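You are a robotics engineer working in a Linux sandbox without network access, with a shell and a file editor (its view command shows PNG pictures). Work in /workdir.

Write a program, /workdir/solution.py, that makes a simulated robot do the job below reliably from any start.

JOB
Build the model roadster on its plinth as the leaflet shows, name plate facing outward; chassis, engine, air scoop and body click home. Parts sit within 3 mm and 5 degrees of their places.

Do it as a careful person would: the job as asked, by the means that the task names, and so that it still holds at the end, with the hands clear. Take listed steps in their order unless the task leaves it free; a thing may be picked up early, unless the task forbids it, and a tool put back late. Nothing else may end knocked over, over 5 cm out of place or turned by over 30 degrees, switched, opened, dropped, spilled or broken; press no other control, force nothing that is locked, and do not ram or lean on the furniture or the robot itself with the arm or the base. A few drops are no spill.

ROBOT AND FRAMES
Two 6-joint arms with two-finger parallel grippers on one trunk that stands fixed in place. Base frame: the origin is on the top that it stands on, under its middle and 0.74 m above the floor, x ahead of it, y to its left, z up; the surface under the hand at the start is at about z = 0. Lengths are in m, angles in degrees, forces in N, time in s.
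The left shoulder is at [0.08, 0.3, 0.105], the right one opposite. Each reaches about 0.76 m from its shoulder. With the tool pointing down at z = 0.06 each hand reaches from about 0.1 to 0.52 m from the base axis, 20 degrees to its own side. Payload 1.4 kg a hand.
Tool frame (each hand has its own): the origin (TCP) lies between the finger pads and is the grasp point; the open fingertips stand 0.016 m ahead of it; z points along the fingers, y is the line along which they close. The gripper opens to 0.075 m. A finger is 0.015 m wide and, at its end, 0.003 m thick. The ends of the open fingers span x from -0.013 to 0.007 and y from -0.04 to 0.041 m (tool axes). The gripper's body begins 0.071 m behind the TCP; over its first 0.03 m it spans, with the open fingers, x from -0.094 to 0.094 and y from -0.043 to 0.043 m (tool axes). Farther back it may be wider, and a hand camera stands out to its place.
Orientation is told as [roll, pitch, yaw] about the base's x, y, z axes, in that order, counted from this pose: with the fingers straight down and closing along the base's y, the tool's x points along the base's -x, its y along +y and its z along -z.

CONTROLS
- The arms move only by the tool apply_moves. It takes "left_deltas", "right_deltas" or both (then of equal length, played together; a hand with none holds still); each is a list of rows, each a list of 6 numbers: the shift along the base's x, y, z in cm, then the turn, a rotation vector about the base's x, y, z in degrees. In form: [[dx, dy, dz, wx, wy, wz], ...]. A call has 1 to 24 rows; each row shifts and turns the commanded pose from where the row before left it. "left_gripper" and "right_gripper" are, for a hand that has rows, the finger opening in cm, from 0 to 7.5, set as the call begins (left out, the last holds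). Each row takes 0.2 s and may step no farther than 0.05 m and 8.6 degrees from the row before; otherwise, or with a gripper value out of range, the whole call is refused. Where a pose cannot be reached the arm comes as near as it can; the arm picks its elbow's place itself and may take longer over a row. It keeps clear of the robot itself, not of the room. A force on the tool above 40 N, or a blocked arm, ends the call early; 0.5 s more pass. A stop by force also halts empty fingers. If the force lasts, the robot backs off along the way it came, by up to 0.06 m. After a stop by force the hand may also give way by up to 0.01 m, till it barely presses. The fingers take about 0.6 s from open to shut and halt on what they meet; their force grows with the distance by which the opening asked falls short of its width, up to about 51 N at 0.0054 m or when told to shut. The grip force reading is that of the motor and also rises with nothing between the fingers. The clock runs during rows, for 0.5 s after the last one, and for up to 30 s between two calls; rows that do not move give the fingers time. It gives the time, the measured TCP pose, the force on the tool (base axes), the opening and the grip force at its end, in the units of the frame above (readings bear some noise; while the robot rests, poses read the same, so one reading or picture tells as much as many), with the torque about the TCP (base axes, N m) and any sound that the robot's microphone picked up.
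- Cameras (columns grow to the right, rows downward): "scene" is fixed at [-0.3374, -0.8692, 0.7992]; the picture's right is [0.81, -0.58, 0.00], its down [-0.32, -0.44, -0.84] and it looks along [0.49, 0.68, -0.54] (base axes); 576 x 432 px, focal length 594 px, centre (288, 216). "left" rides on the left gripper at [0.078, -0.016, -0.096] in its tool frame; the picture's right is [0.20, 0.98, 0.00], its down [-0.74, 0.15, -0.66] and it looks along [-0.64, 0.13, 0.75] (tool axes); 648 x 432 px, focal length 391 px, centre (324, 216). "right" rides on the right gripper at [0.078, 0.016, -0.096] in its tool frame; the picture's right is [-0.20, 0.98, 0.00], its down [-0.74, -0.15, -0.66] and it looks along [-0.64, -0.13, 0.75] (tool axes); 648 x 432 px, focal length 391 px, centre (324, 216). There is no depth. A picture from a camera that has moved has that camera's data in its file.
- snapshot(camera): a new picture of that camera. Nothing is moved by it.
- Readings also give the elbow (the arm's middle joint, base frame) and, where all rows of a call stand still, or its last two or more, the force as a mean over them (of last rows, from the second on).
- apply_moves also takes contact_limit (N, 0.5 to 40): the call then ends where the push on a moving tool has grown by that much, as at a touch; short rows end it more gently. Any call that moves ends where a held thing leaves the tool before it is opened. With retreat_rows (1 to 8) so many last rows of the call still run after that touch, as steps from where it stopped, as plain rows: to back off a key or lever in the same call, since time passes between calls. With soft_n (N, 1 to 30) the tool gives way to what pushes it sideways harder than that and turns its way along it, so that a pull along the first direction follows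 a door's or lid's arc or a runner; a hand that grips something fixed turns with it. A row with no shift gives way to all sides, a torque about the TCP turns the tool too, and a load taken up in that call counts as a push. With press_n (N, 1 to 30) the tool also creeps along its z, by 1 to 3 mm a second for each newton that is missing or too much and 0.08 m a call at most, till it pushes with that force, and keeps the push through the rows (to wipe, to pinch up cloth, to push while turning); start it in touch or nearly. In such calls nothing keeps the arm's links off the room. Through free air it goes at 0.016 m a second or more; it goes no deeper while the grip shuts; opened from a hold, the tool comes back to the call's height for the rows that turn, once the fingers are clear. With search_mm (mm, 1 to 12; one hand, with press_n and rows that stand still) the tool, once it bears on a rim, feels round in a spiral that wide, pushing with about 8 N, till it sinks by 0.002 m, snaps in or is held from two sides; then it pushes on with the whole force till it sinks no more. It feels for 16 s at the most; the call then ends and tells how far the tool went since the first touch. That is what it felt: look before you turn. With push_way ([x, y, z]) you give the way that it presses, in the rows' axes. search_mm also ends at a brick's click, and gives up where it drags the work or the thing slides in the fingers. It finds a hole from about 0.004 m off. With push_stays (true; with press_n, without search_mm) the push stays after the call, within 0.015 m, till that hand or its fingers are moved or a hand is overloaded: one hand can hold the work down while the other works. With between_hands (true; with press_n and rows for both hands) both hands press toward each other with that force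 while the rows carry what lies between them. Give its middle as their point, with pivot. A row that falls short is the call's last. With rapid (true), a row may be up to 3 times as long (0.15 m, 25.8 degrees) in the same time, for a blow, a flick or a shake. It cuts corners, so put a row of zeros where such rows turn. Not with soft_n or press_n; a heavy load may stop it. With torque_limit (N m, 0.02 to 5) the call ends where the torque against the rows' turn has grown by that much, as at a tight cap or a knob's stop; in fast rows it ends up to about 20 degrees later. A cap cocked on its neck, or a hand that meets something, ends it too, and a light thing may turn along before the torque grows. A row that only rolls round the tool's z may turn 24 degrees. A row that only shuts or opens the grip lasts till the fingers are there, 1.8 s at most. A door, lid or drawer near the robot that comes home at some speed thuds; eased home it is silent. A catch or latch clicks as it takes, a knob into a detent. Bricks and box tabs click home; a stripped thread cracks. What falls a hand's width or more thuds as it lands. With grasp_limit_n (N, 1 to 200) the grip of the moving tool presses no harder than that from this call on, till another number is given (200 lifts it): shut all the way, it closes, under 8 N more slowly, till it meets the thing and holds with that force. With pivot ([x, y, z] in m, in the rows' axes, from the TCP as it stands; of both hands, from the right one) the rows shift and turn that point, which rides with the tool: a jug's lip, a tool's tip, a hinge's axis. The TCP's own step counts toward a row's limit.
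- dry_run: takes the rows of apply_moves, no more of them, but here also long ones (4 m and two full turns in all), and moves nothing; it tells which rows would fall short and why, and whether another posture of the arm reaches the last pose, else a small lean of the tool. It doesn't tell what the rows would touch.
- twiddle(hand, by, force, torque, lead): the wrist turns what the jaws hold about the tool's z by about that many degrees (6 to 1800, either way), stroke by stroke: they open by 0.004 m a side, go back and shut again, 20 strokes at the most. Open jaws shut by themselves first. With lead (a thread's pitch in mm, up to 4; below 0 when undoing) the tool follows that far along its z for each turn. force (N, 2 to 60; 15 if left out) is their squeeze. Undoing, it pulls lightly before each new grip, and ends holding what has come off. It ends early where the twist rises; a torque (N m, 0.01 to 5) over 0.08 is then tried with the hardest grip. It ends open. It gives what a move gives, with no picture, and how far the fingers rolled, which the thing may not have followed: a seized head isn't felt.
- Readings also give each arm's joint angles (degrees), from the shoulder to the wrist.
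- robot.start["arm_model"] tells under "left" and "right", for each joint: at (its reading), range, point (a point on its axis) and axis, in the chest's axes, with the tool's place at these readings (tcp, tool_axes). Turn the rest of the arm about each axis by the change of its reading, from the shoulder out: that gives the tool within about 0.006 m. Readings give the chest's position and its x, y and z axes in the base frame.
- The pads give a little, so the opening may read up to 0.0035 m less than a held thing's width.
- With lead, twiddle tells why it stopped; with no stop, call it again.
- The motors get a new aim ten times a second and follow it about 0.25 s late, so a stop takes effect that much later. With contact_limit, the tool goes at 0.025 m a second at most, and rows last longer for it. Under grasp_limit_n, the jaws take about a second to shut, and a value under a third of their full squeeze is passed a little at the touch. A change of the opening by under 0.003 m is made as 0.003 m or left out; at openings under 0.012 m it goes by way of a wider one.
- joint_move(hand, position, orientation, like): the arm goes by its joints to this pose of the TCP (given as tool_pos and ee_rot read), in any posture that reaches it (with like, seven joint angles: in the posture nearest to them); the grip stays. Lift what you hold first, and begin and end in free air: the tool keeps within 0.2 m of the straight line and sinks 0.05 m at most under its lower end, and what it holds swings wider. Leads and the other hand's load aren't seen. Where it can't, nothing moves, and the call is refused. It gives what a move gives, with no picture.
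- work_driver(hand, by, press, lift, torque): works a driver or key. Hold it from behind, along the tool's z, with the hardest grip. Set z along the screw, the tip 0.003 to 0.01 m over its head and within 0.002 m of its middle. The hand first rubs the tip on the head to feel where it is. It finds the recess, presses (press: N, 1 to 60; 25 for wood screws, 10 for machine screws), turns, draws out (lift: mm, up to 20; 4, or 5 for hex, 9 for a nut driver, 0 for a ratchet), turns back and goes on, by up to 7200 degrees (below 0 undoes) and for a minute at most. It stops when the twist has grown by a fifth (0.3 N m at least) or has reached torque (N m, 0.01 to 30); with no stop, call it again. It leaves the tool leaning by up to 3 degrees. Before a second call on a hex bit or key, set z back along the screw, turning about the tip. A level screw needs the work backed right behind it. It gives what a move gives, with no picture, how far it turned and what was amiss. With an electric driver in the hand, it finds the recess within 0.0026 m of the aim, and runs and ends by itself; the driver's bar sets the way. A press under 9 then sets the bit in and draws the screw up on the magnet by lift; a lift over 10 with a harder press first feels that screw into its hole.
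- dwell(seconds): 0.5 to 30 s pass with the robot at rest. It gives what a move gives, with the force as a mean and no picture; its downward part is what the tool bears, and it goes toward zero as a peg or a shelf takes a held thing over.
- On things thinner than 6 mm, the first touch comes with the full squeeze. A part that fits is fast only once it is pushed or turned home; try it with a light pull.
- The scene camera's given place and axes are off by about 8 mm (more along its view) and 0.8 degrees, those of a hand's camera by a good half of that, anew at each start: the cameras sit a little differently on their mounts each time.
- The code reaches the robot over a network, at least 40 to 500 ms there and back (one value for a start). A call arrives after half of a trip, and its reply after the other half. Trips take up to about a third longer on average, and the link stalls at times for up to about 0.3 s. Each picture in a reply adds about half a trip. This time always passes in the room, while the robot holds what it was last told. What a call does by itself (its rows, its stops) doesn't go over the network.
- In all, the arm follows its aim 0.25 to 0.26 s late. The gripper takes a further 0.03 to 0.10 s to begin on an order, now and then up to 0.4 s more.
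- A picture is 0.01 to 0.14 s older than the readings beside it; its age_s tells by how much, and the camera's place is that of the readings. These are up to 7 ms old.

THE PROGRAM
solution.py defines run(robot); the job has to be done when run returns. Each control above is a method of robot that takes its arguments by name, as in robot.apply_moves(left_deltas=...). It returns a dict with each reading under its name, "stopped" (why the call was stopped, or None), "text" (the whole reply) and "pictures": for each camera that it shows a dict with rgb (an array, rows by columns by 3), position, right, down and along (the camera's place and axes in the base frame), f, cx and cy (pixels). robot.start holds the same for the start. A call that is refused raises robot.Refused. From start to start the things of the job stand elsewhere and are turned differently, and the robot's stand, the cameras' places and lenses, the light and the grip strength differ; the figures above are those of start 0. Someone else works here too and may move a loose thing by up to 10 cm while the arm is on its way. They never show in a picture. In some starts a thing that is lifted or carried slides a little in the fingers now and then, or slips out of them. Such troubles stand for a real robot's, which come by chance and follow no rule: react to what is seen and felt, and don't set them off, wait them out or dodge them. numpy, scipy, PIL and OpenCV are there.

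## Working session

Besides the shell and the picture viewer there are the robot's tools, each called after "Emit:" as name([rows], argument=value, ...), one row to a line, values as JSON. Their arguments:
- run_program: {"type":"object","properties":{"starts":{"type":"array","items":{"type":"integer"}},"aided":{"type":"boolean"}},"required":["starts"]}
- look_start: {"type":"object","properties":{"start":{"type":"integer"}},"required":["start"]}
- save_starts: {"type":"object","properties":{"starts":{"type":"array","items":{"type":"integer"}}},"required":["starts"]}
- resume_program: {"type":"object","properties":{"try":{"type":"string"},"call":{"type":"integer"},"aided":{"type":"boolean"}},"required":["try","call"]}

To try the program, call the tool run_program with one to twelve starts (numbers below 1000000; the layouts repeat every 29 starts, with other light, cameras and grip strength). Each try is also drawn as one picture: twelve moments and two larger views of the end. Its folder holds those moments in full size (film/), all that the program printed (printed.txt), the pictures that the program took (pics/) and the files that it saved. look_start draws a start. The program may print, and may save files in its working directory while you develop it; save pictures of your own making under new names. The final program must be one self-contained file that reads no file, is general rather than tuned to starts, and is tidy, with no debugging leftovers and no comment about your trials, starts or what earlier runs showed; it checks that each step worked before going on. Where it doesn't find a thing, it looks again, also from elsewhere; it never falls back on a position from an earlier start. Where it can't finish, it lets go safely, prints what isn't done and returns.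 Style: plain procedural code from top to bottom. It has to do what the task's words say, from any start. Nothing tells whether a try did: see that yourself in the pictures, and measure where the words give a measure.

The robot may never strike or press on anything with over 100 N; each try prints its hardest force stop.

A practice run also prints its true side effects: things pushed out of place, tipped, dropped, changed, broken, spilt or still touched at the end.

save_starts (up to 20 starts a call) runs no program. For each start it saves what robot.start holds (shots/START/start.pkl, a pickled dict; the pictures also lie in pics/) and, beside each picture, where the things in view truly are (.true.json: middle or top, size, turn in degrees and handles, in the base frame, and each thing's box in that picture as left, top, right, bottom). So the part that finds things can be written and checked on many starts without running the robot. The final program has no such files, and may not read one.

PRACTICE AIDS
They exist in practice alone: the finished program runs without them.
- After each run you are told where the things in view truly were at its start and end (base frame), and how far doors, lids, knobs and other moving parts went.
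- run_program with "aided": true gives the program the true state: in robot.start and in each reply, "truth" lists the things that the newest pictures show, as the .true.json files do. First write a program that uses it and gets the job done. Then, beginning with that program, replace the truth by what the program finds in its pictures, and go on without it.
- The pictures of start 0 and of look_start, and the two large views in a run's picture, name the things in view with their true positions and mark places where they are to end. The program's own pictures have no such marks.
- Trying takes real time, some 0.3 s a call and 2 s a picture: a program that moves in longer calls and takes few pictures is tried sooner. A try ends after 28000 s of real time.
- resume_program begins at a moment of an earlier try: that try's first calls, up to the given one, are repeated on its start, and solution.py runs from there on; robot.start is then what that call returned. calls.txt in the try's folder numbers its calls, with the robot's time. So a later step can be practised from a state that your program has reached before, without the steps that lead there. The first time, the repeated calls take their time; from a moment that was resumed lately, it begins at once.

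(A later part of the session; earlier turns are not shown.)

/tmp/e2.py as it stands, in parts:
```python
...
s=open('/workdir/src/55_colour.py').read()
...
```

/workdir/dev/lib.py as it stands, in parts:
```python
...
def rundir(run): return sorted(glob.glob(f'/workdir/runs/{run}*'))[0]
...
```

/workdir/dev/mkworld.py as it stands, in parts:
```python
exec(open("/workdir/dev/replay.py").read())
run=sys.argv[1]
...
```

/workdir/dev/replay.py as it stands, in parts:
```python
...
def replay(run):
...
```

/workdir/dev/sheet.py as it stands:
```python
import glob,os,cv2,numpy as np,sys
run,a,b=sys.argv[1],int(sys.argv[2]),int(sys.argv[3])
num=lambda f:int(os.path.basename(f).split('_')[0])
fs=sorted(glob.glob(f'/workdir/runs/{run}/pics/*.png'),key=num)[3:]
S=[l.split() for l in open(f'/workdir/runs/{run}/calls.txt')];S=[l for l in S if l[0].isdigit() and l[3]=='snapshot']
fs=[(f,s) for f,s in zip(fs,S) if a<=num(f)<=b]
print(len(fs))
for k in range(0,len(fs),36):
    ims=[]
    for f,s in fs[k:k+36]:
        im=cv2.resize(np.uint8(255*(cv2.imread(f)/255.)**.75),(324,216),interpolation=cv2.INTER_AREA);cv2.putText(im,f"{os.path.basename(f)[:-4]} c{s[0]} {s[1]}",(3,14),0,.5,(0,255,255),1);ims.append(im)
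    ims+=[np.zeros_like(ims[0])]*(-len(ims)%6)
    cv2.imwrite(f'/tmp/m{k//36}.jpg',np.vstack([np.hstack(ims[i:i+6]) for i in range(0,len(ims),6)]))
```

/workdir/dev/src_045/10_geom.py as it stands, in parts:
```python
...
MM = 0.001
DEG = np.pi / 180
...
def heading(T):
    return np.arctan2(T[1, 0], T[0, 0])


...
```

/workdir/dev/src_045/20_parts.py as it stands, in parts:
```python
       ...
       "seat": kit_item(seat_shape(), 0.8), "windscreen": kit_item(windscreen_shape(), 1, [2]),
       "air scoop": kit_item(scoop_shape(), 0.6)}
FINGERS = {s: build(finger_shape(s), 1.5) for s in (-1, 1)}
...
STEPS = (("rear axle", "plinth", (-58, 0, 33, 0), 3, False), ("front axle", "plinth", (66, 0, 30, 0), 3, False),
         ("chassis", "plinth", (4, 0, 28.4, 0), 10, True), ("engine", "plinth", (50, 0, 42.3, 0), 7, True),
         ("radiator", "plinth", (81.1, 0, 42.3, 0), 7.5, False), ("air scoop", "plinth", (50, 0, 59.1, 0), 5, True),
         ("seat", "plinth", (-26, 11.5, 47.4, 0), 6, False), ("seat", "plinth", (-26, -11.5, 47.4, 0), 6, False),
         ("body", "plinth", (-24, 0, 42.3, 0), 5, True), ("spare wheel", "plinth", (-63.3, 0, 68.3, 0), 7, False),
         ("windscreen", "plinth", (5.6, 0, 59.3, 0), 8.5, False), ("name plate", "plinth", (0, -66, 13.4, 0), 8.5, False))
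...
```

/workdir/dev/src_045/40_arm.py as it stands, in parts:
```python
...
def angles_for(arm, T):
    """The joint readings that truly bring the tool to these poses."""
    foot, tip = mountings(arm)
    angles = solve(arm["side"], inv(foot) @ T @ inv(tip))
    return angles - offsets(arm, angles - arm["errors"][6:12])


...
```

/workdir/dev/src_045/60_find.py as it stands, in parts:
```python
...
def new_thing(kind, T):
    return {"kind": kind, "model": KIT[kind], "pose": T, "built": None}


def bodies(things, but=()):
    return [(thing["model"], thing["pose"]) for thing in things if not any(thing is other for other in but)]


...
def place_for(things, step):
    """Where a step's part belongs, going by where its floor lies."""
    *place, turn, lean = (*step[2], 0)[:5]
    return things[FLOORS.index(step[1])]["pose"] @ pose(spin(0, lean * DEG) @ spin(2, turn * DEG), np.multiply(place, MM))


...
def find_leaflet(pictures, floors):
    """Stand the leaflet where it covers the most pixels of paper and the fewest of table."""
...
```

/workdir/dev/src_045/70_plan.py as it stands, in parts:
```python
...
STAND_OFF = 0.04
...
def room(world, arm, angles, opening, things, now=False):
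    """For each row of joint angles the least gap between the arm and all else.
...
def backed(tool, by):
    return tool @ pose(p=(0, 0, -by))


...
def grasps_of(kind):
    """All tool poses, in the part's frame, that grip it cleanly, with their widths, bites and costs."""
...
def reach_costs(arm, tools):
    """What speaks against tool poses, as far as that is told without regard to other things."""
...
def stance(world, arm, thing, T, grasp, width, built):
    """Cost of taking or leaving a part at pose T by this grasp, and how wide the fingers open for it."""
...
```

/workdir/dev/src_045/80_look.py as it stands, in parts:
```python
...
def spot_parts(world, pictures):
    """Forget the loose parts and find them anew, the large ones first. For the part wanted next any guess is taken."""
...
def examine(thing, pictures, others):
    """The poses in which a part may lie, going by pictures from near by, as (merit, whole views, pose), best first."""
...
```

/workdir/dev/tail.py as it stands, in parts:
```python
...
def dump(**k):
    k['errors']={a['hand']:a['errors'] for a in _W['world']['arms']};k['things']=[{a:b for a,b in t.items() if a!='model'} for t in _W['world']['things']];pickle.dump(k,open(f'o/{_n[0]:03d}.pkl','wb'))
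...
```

```bash
cd /workdir/dev && cat > /tmp/c.py <<'E'
exec(open("/workdir/dev/replay.py").read())
import time
run='046_start249'
w,fs,get=replay(run)
rd=rundir(run)
allf=[f for f in sorted(glob.glob(rd+'/pics/*.png'),key=lambda f:int(os.path.basename(f).split('_')[0])) if 'scene' not in f][2:]
pics=[get(f) for f in allf[:16]]
w['things'].append(find_leaflet(pics,w['things']))
w['things']+=[dict(new_thing(s[0],place_for(w['things'],s)),built=s) for s in STEPS[:5]]
sv=[get(f) for f in allf if 348<=int(os.path.basename(f).split('_')[0])<=382]
spot_parts(w,sv)
th=[t for t in w['things'] if t['kind']=='air scoop'][0]
ps=[get(rd+f'/pics/{n}_left.png') for n in (335,337,339,341,344)]
found=examine(th,ps,[o for o in w['things'] if o is not th])
for f in found[:4]: print(f[0],f[2][:3,3],f[2][2,:3],f[2][:3,0])
th['pose']=found[0][2]
for t in w['things']: print(t['kind'],t['pose'][:3,3],heading(t['pose'])/DEG)
pickle.dump(dict(arms=[{k:v for k,v in a.items() if k!='robot'} for a in w['arms']],things=[(t['kind'],t['pose'],t['built']) for t in w['things']]),open('/tmp/w249.pkl','wb'))
grasps,widths,bites,dis=grasps_of('air scoop')
for a in w['arms']:
    c=reach_costs(a,th['pose']@grasps)
    for k in np.flatnonzero(np.isfinite(c)):
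        tool=th['pose']@grasps[k];things=bodies(w['things'],[th])
        coming=angles_for(a,np.array([backed(tool,by) for by in np.linspace(0,STAND_OFF,5)]))
        print(a['hand'],k,widths[k],round(float(c[k]),1),tool[:3,2],tool[:3,0],stance(w,a,th,th['pose'],grasps[k],widths[k],False),(room(w,a,coming,widths[k]+.006,things)/MM).round())
E
time python /tmp/c.py; grep -n -A8 "def leaflet_shape" ../src/20_parts.py; python sheet.py 046_start249 255 300
```

```text
0.8629817816523779 [0.47  0.3   0.008] [ 0. -1.  0.] [-0.228 -0.974  0.   ]
0.6066085054291408 [0.47  0.3   0.008] [-0.  1.  0.] [ 0.233  0.972 -0.   ]
0.4553225767479384 [ 0.477  0.298 -0.   ] [0. 0. 1.] [-0.252 -0.968  0.   ]
0.4004918093353682 [0.485 0.296 0.008] [-0. -1.  0.] [ 0.219  0.976 -0.   ]
chassis board [ 0.285  0.344 -0.   ] -90.05071885199757
coach board [ 0.287 -0.19  -0.   ] -91.34106549338482
plinth [0.226 0.094 0.   ] 170.71920042151865
leaflet [0.427 0.064 0.001] -1.1669808395178662
rear axle [0.283 0.085 0.033] 170.71920042151865
front axle [0.161 0.105 0.03 ] 170.71920042151865
chassis [0.222 0.095 0.028] 170.71920042151865
engine [0.177 0.102 0.042] 170.71920042151865
radiator [0.146 0.107 0.042] 170.71920042151865
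body [ 0.169 -0.079  0.004] 156.5574206105876
name plate [ 0.364 -0.241  0.006] -91.28126454075536
spare wheel [ 0.29  -0.255  0.01 ] -91.38850503668812
seat [ 0.335 -0.053  0.   ] -121.11421603290076
seat [ 0.147 -0.264  0.001] -177.64572208147757
windscreen [ 0.366 -0.136  0.007] 178.659980383047
air scoop [0.47  0.3   0.008] -103.18301935452477
left 144 0.0222 0.1 [ 0. -0. -1.] [-0.974  0.228 -0.   ] (np.float64(inf), np.float64(0.0422)) [-40. -40. -40. -40. -40.]
left 145 0.0222 0.2 [ 0.127 -0.03  -0.991] [-0.965  0.226 -0.131] (np.float64(inf), np.float64(0.0422)) [-37. -37. -37. -36. -36.]
left 146 0.0222 0.5 [ 0.252 -0.059 -0.966] [-0.94   0.22  -0.259] (np.float64(inf), np.float64(0.0422)) [-34. -34. -32. -26. -21.]
left 147 0.0222 1.0 [ 0.373 -0.088 -0.924] [-0.899  0.211 -0.383] (np.float64(inf), np.float64(0.0422)) [-29. -22. -19. -18. -12.]
left 148 0.0222 1.7 [ 0.487 -0.114 -0.866] [-0.843  0.197 -0.5  ] (np.float64(inf), np.float64(0.0422)) [-18. -16. -11.  -3.   3.]
left 149 0.0222 2.7 [ 0.593 -0.139 -0.793] [-0.772  0.181 -0.609] (np.float64(inf), np.float64(0.0422)) [-13.  -5.   1.   6.   9.]
left 150 0.0222 3.9 [ 0.689 -0.162 -0.707] [-0.688  0.161 -0.707] (np.float64(inf), np.float64(0.0422)) [-4.  0.  5.  9. 12.]
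left 200 0.015 2.6 [-0.114 -0.487 -0.866] [ 0.198  0.843 -0.5  ] (inf, np.float64(0.015)) [-20. -17. -12.  -7.  -2.]
left 201 0.015 1.0 [-0.087 -0.373 -0.924] [ 0.211  0.899 -0.383] (np.float64(inf), np.float64(0.035)) [-20. -16. -13.  -9.  -6.]
left 202 0.015 0.5 [-0.059 -0.252 -0.966] [ 0.22   0.94  -0.259] (np.float64(inf), np.float64(0.035)) [-22. -19. -15. -11.  -7.]
left 203 0.015 0.2 [-0.029 -0.128 -0.991] [ 0.226  0.965 -0.131] (np.float64(inf), np.float64(0.035)) [-43. -39. -34. -30. -26.]
left 204 0.015 0.1 [ 0. -0. -1.] [ 0.228  0.974 -0.   ] (np.float64(inf), np.float64(0.035)) [-40. -35. -31. -26. -22.]
left 205 0.015 0.1 [ 0.03   0.127 -0.991] [0.226 0.965 0.13 ] (np.float64(inf), np.float64(0.035)) [-38. -34. -29. -24. -19.]
left 206 0.015 0.2 [ 0.059  0.252 -0.966] [0.22  0.941 0.258] (np.float64(inf), np.float64(0.035)) [-39. -34. -29. -24. -19.]
left 207 0.015 0.5 [ 0.088  0.372 -0.924] [0.211 0.9   0.382] (np.float64(inf), np.float64(0.035)) [-41. -36. -31. -26. -21.]
left 208 0.015 0.9 [ 0.114  0.486 -0.866] [0.197 0.843 0.5  ] (np.float64(inf), np.float64(0.035)) [-45. -40. -35. -30. -25.]
left 209 0.015 1.4 [ 0.139  0.592 -0.794] [0.181 0.773 0.608] (np.float64(inf), np.float64(0.035)) [-50. -45. -41. -36. -31.]
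left 248 0.015 4.1 [-0.114 -0.487 -0.866] [-0.198 -0.843  0.5  ] (inf, np.float64(0.015)) [-7. -4. -1.  2.  7.]
left 249 0.015 1.3 [-0.087 -0.373 -0.924] [-0.211 -0.899  0.383] (inf, np.float64(0.015)) [-5. -2.  2.  5.  9.]
left 250 0.015 0.2 [-0.059 -0.252 -0.966] [-0.22  -0.94   0.259] (np.float64(inf), np.float64(0.035)) [-4. -1.  2.  6. 10.]
left 251 0.015 0.1 [-0.029 -0.128 -0.991] [-0.226 -0.965  0.131] (np.float64(inf), np.float64(0.035)) [-5. -0.  4.  8. 12.]
left 252 0.015 0.1 [ 0. -0. -1.] [-0.228 -0.974  0.   ] (np.float64(inf), np.float64(0.035)) [-6. -2.  3.  4.  4.]
left 253 0.015 0.2 [ 0.03   0.127 -0.991] [-0.226 -0.965 -0.13 ] (np.float64(inf), np.float64(0.035)) [ -9.  -9. -10. -11. -13.]
left 254 0.015 0.5 [ 0.059  0.252 -0.966] [-0.22  -0.941 -0.258] (np.float64(inf), np.float64(0.035)) [-25. -28. -31. -31. -26.]
left 255 0.015 1.0 [ 0.088  0.372 -0.924] [-0.211 -0.9   -0.382] (np.float64(inf), np.float64(0.035)) [-42. -37. -32. -27. -23.]
left 256 0.015 1.7 [ 0.114  0.486 -0.866] [-0.197 -0.843 -0.5  ] (np.float64(inf), np.float64(0.035)) [-40. -35. -30. -26. -21.]
left 257 0.015 2.6 [ 0.139  0.592 -0.794] [-0.181 -0.773 -0.608] (np.float64(inf), np.float64(0.035)) [-40. -35. -30. -27. -23.]
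left 258 0.015 3.8 [ 0.161  0.688 -0.707] [-0.161 -0.689 -0.707] (np.float64(inf), np.float64(0.035)) [-41. -37. -32. -29. -26.]
103:def leaflet_shape():
104-    sheet = block((0, 1), both(210), (0, 297)) @ spin(1, LEAN).T
105-    return [(np.vstack([sheet, block((192, 193), both(210), (0, 1))]), "paper", "sharp")]
106-
107-
108-# Sections of a finger from its tip back: z, x of the near and the far edge, and the thickness at each.
109-FINGER = ((16, 5.3, -3.8, 2.8, 2.9), (14, 6.3, -6, 3.4, 2.1), (6, 7, -14.6, 4.5, 2.7), (-6, 6.8, -25, 6.7, 4.7),
110-          (-14, 7.2, -32, 8.5, 6.8), (-24, 7.1, -42, 13, 10.2), (-34, 7.1, -53.7, 17.1, 13.7),
111-          (-44, 7.3, -72.7, 21.2, 16.6), (-52, 6.5, -93, 25.1, 18.9), (-70, 6.5, -93, 25.1, 18.9))
15
real	0m34.675s
user	0m52.292s
sys	0m0.359s
```

View /tmp/m0.jpg

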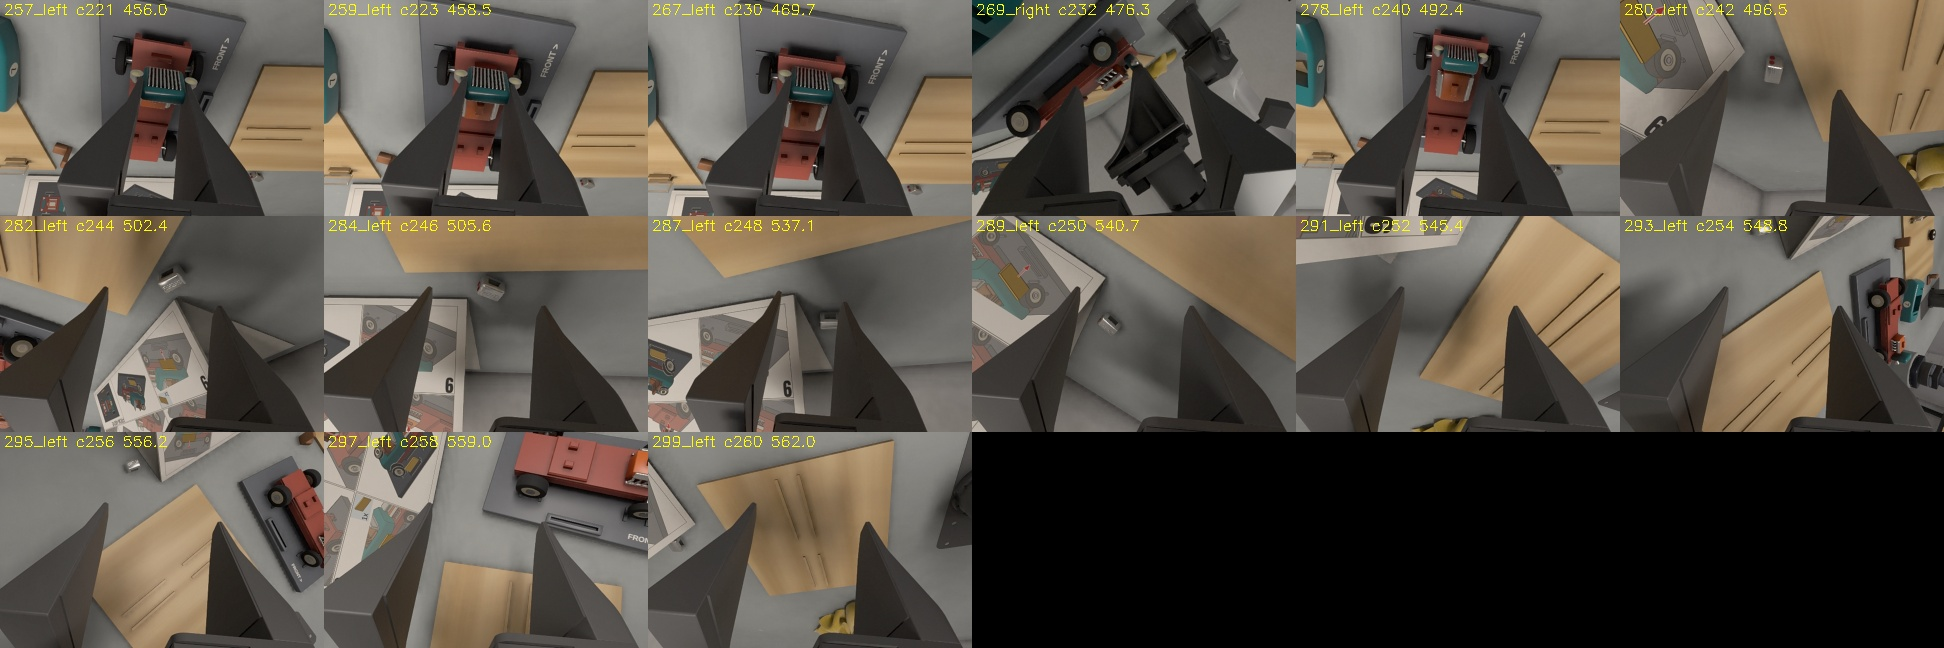

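```bash
cd /workdir/dev && python sheet.py 046_start257 270 3000
```

```text
282
```

View /tmp/m0.jpg

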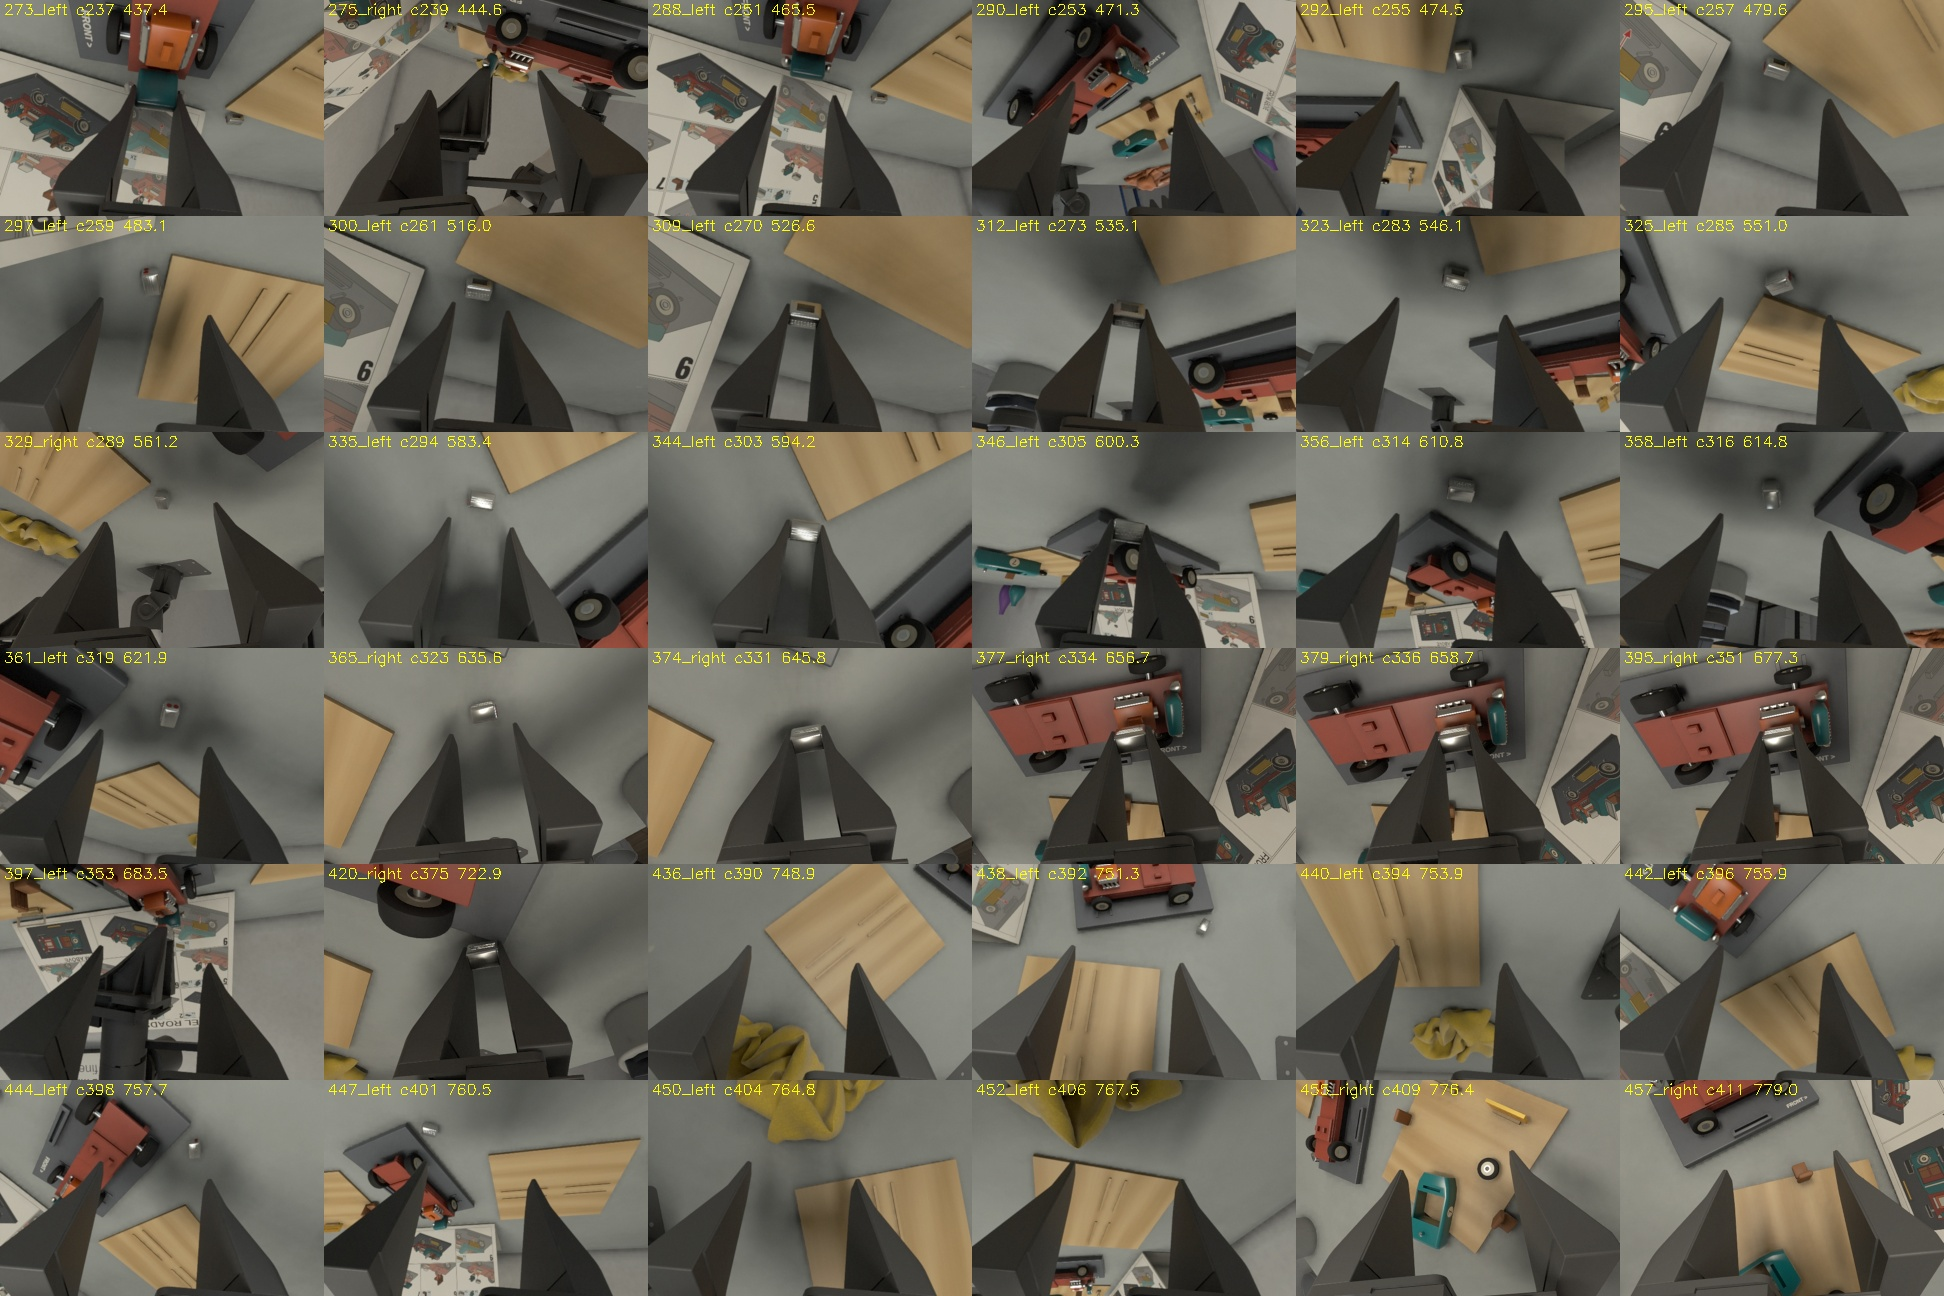

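View /tmp/m1.jpg

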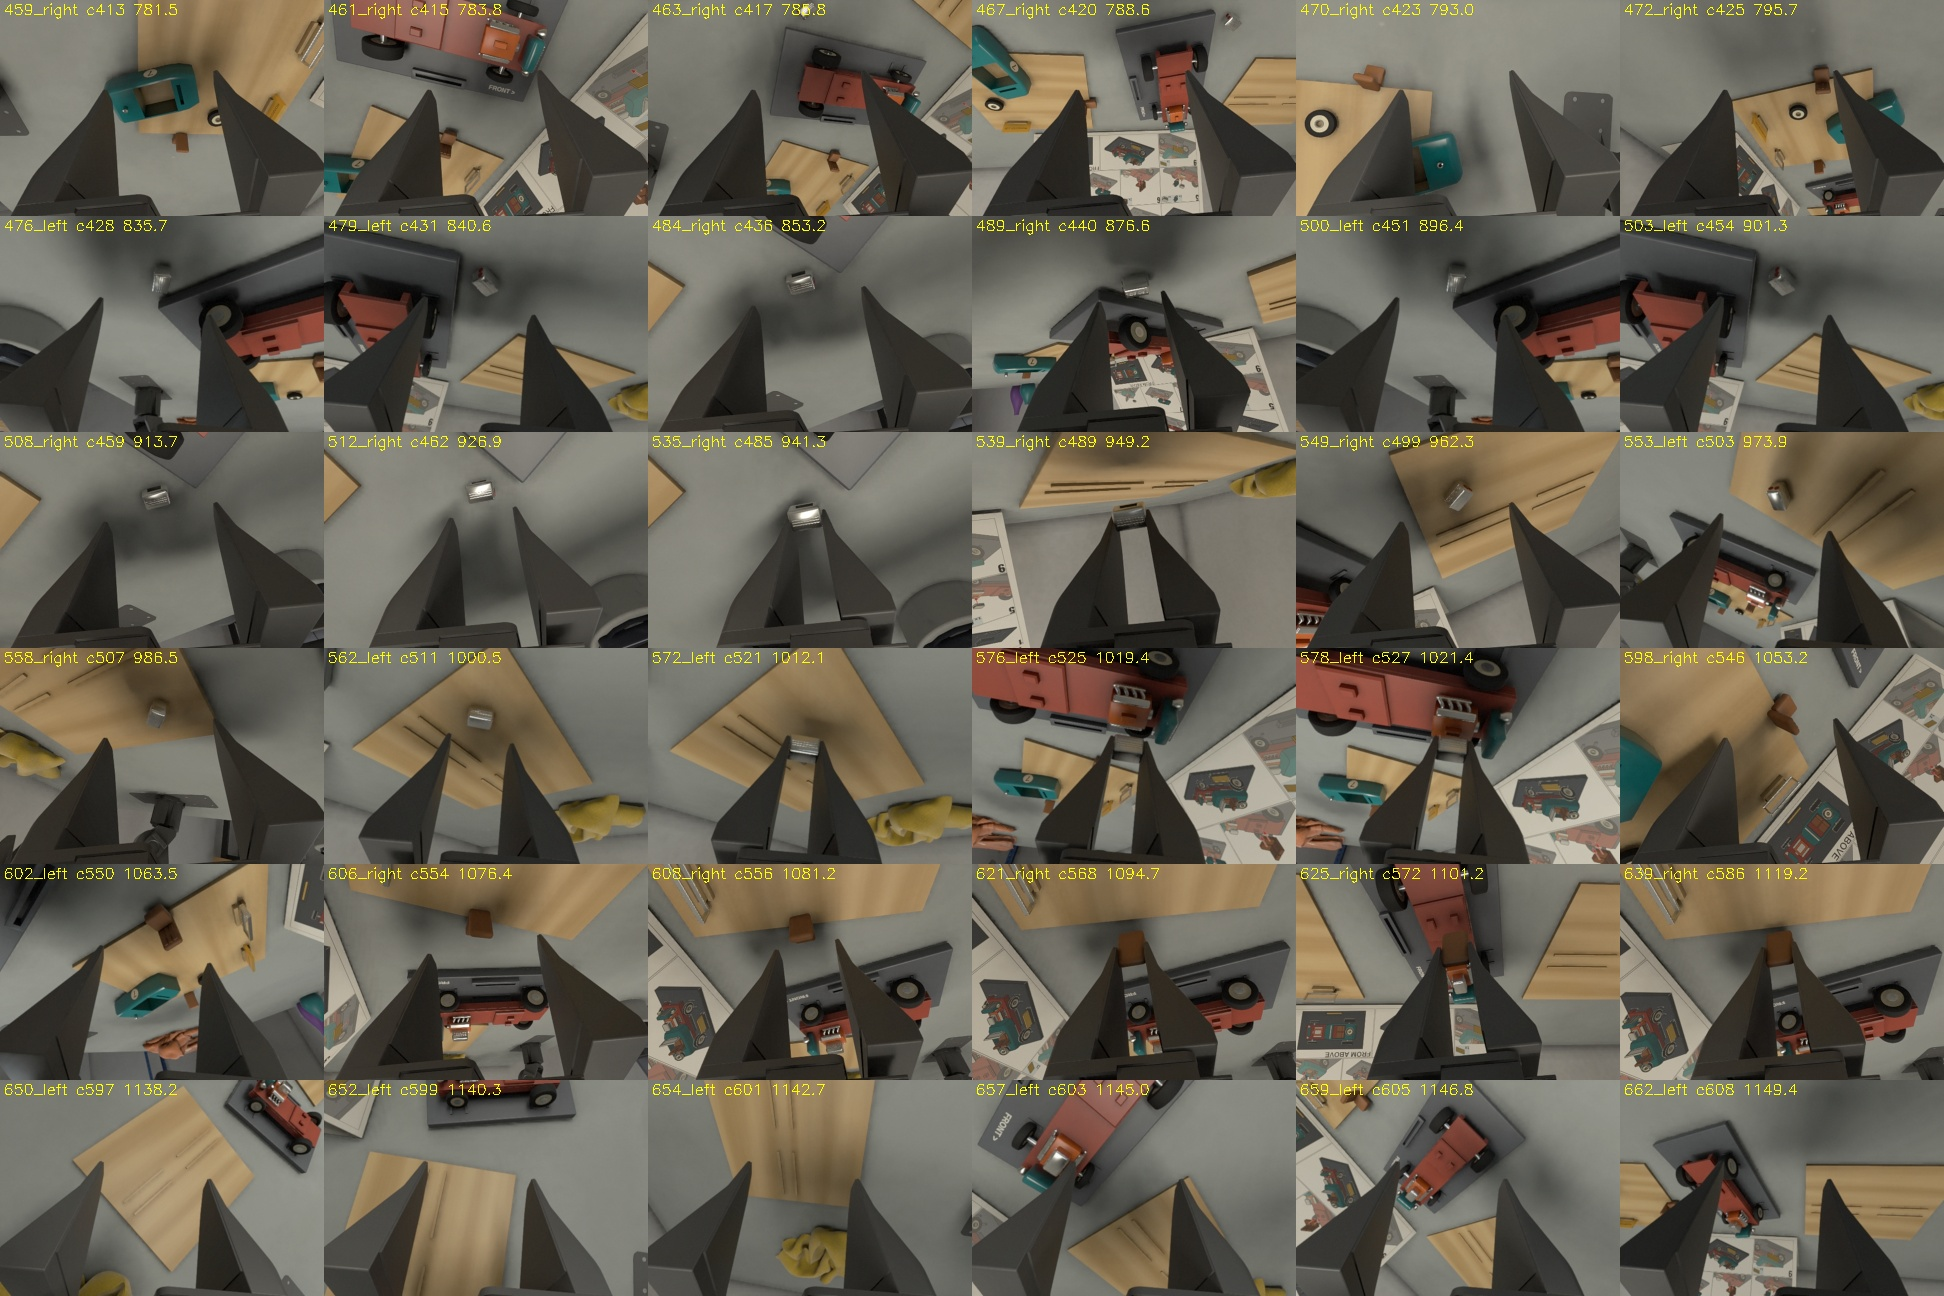

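View /workdir/runs/046_start257/film.png

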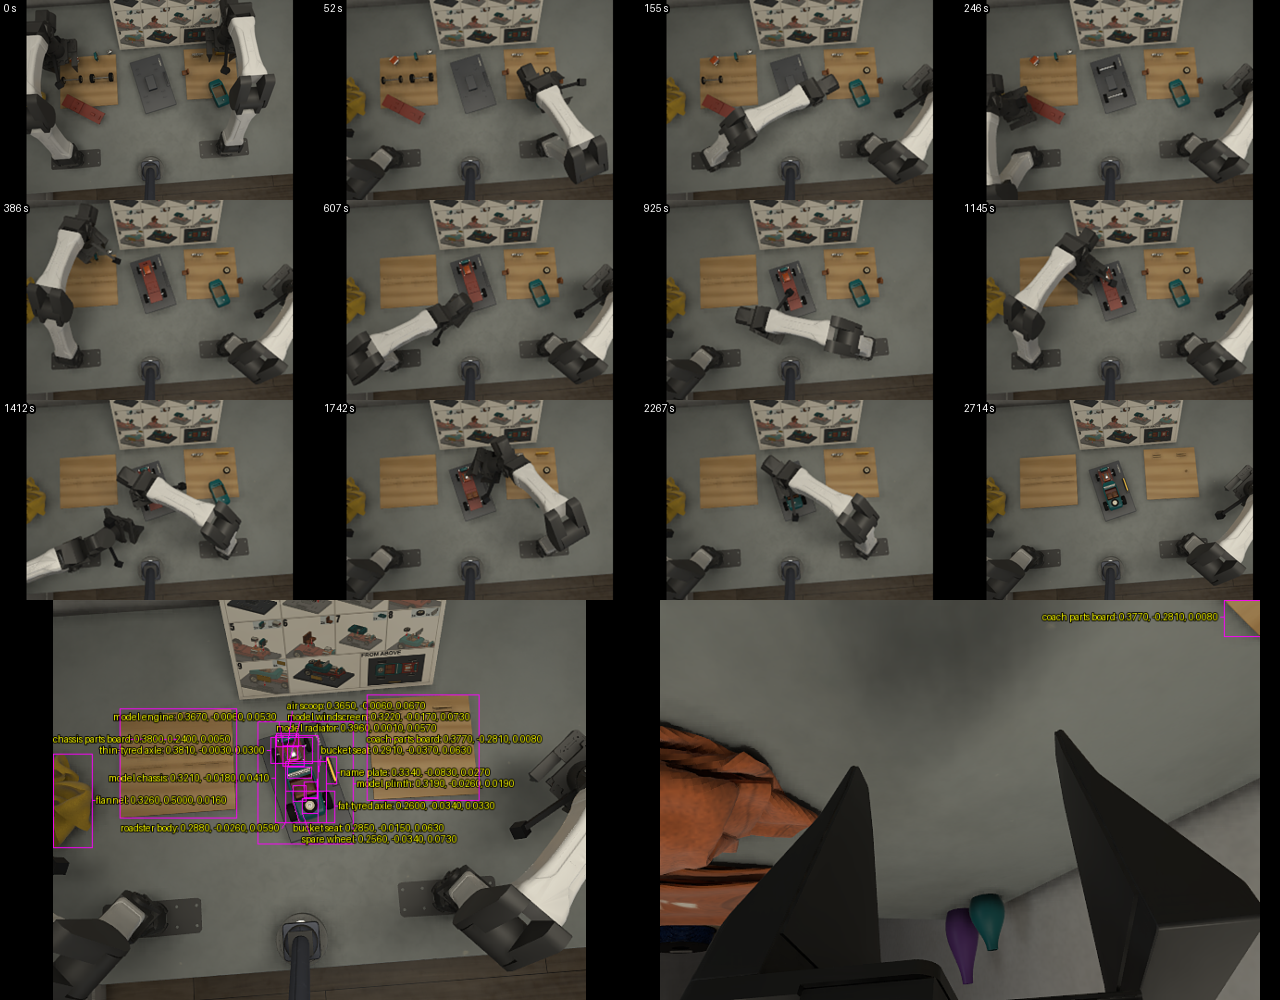

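```bash
cd /workdir && python - <<'E'
import cv2,numpy as np
fs=[('335_left',315,135),('344_left',315,190),('346_left',315,195),('356_left',325,115),('358_left',300,125),('361_left',335,125),('365_right',320,125),('374_right',315,175),('377_right',315,160),('379_right',315,170),('395_right',315,170),('397_left',325,120),('420_right',315,180),('476_left',325,130),('479_left',325,130),('484_right',300,130),('535_right',310,165),('539_right',315,170),('549_right',330,125),('553_left',315,125),('558_right',315,130),('562_left',315,140),('572_left',315,195),('578_left',310,185)]
ims=[]
for f,x,y in fs:
    im=cv2.imread(f'runs/046_start257/pics/{f}.png');im=np.uint8(255*(im/255.)**.75)[y-55:y+55,x-55:x+55];im=cv2.rotate(cv2.resize(im,(320,320),interpolation=cv2.INTER_CUBIC),cv2.ROTATE_180);cv2.putText(im,f,(5,20),0,.7,(0,255,255),2);ims.append(im)
cv2.imwrite('/tmp/a.jpg',np.vstack([np.hstack(ims[i:i+6]) for i in range(0,24,6)]))
E
sed -n 350,378p runs/046_start257/calls.txt | tr '\n' ';'
cd dev; for r in 244 253 254 256; do python sheet.py 046_start$r 255 470 >/dev/null; cp /tmp/m0.jpg /tmp/s$r.jpg; done
```

```text
350 677.2 s apply_moves;351 677.3 s snapshot;352 683.5 s apply_moves;353 683.5 s snapshot;354 687.2 s apply_moves;355 688.6 s apply_moves;356 689.8 s apply_moves;357 690.9 s apply_moves;358 692.1 s apply_moves;359 693.1 s apply_moves;360 693.9 s apply_moves;361 694.6 s apply_moves;362 695.4 s apply_moves;363 696.2 s apply_moves;364 697.4 s apply_moves;365 698.8 s apply_moves;366 700.1 s apply_moves;367 701.5 s apply_moves;368 706.6 s apply_moves;369 708.6 s apply_moves;370 709.7 s apply_moves;371 710.9 s apply_moves;372 712.1 s apply_moves;373 717.9 s apply_moves;374 722.9 s apply_moves;375 722.9 s snapshot;376 726.2 s apply_moves;377 728.6 s apply_moves;378 731.0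 s apply_moves;
```

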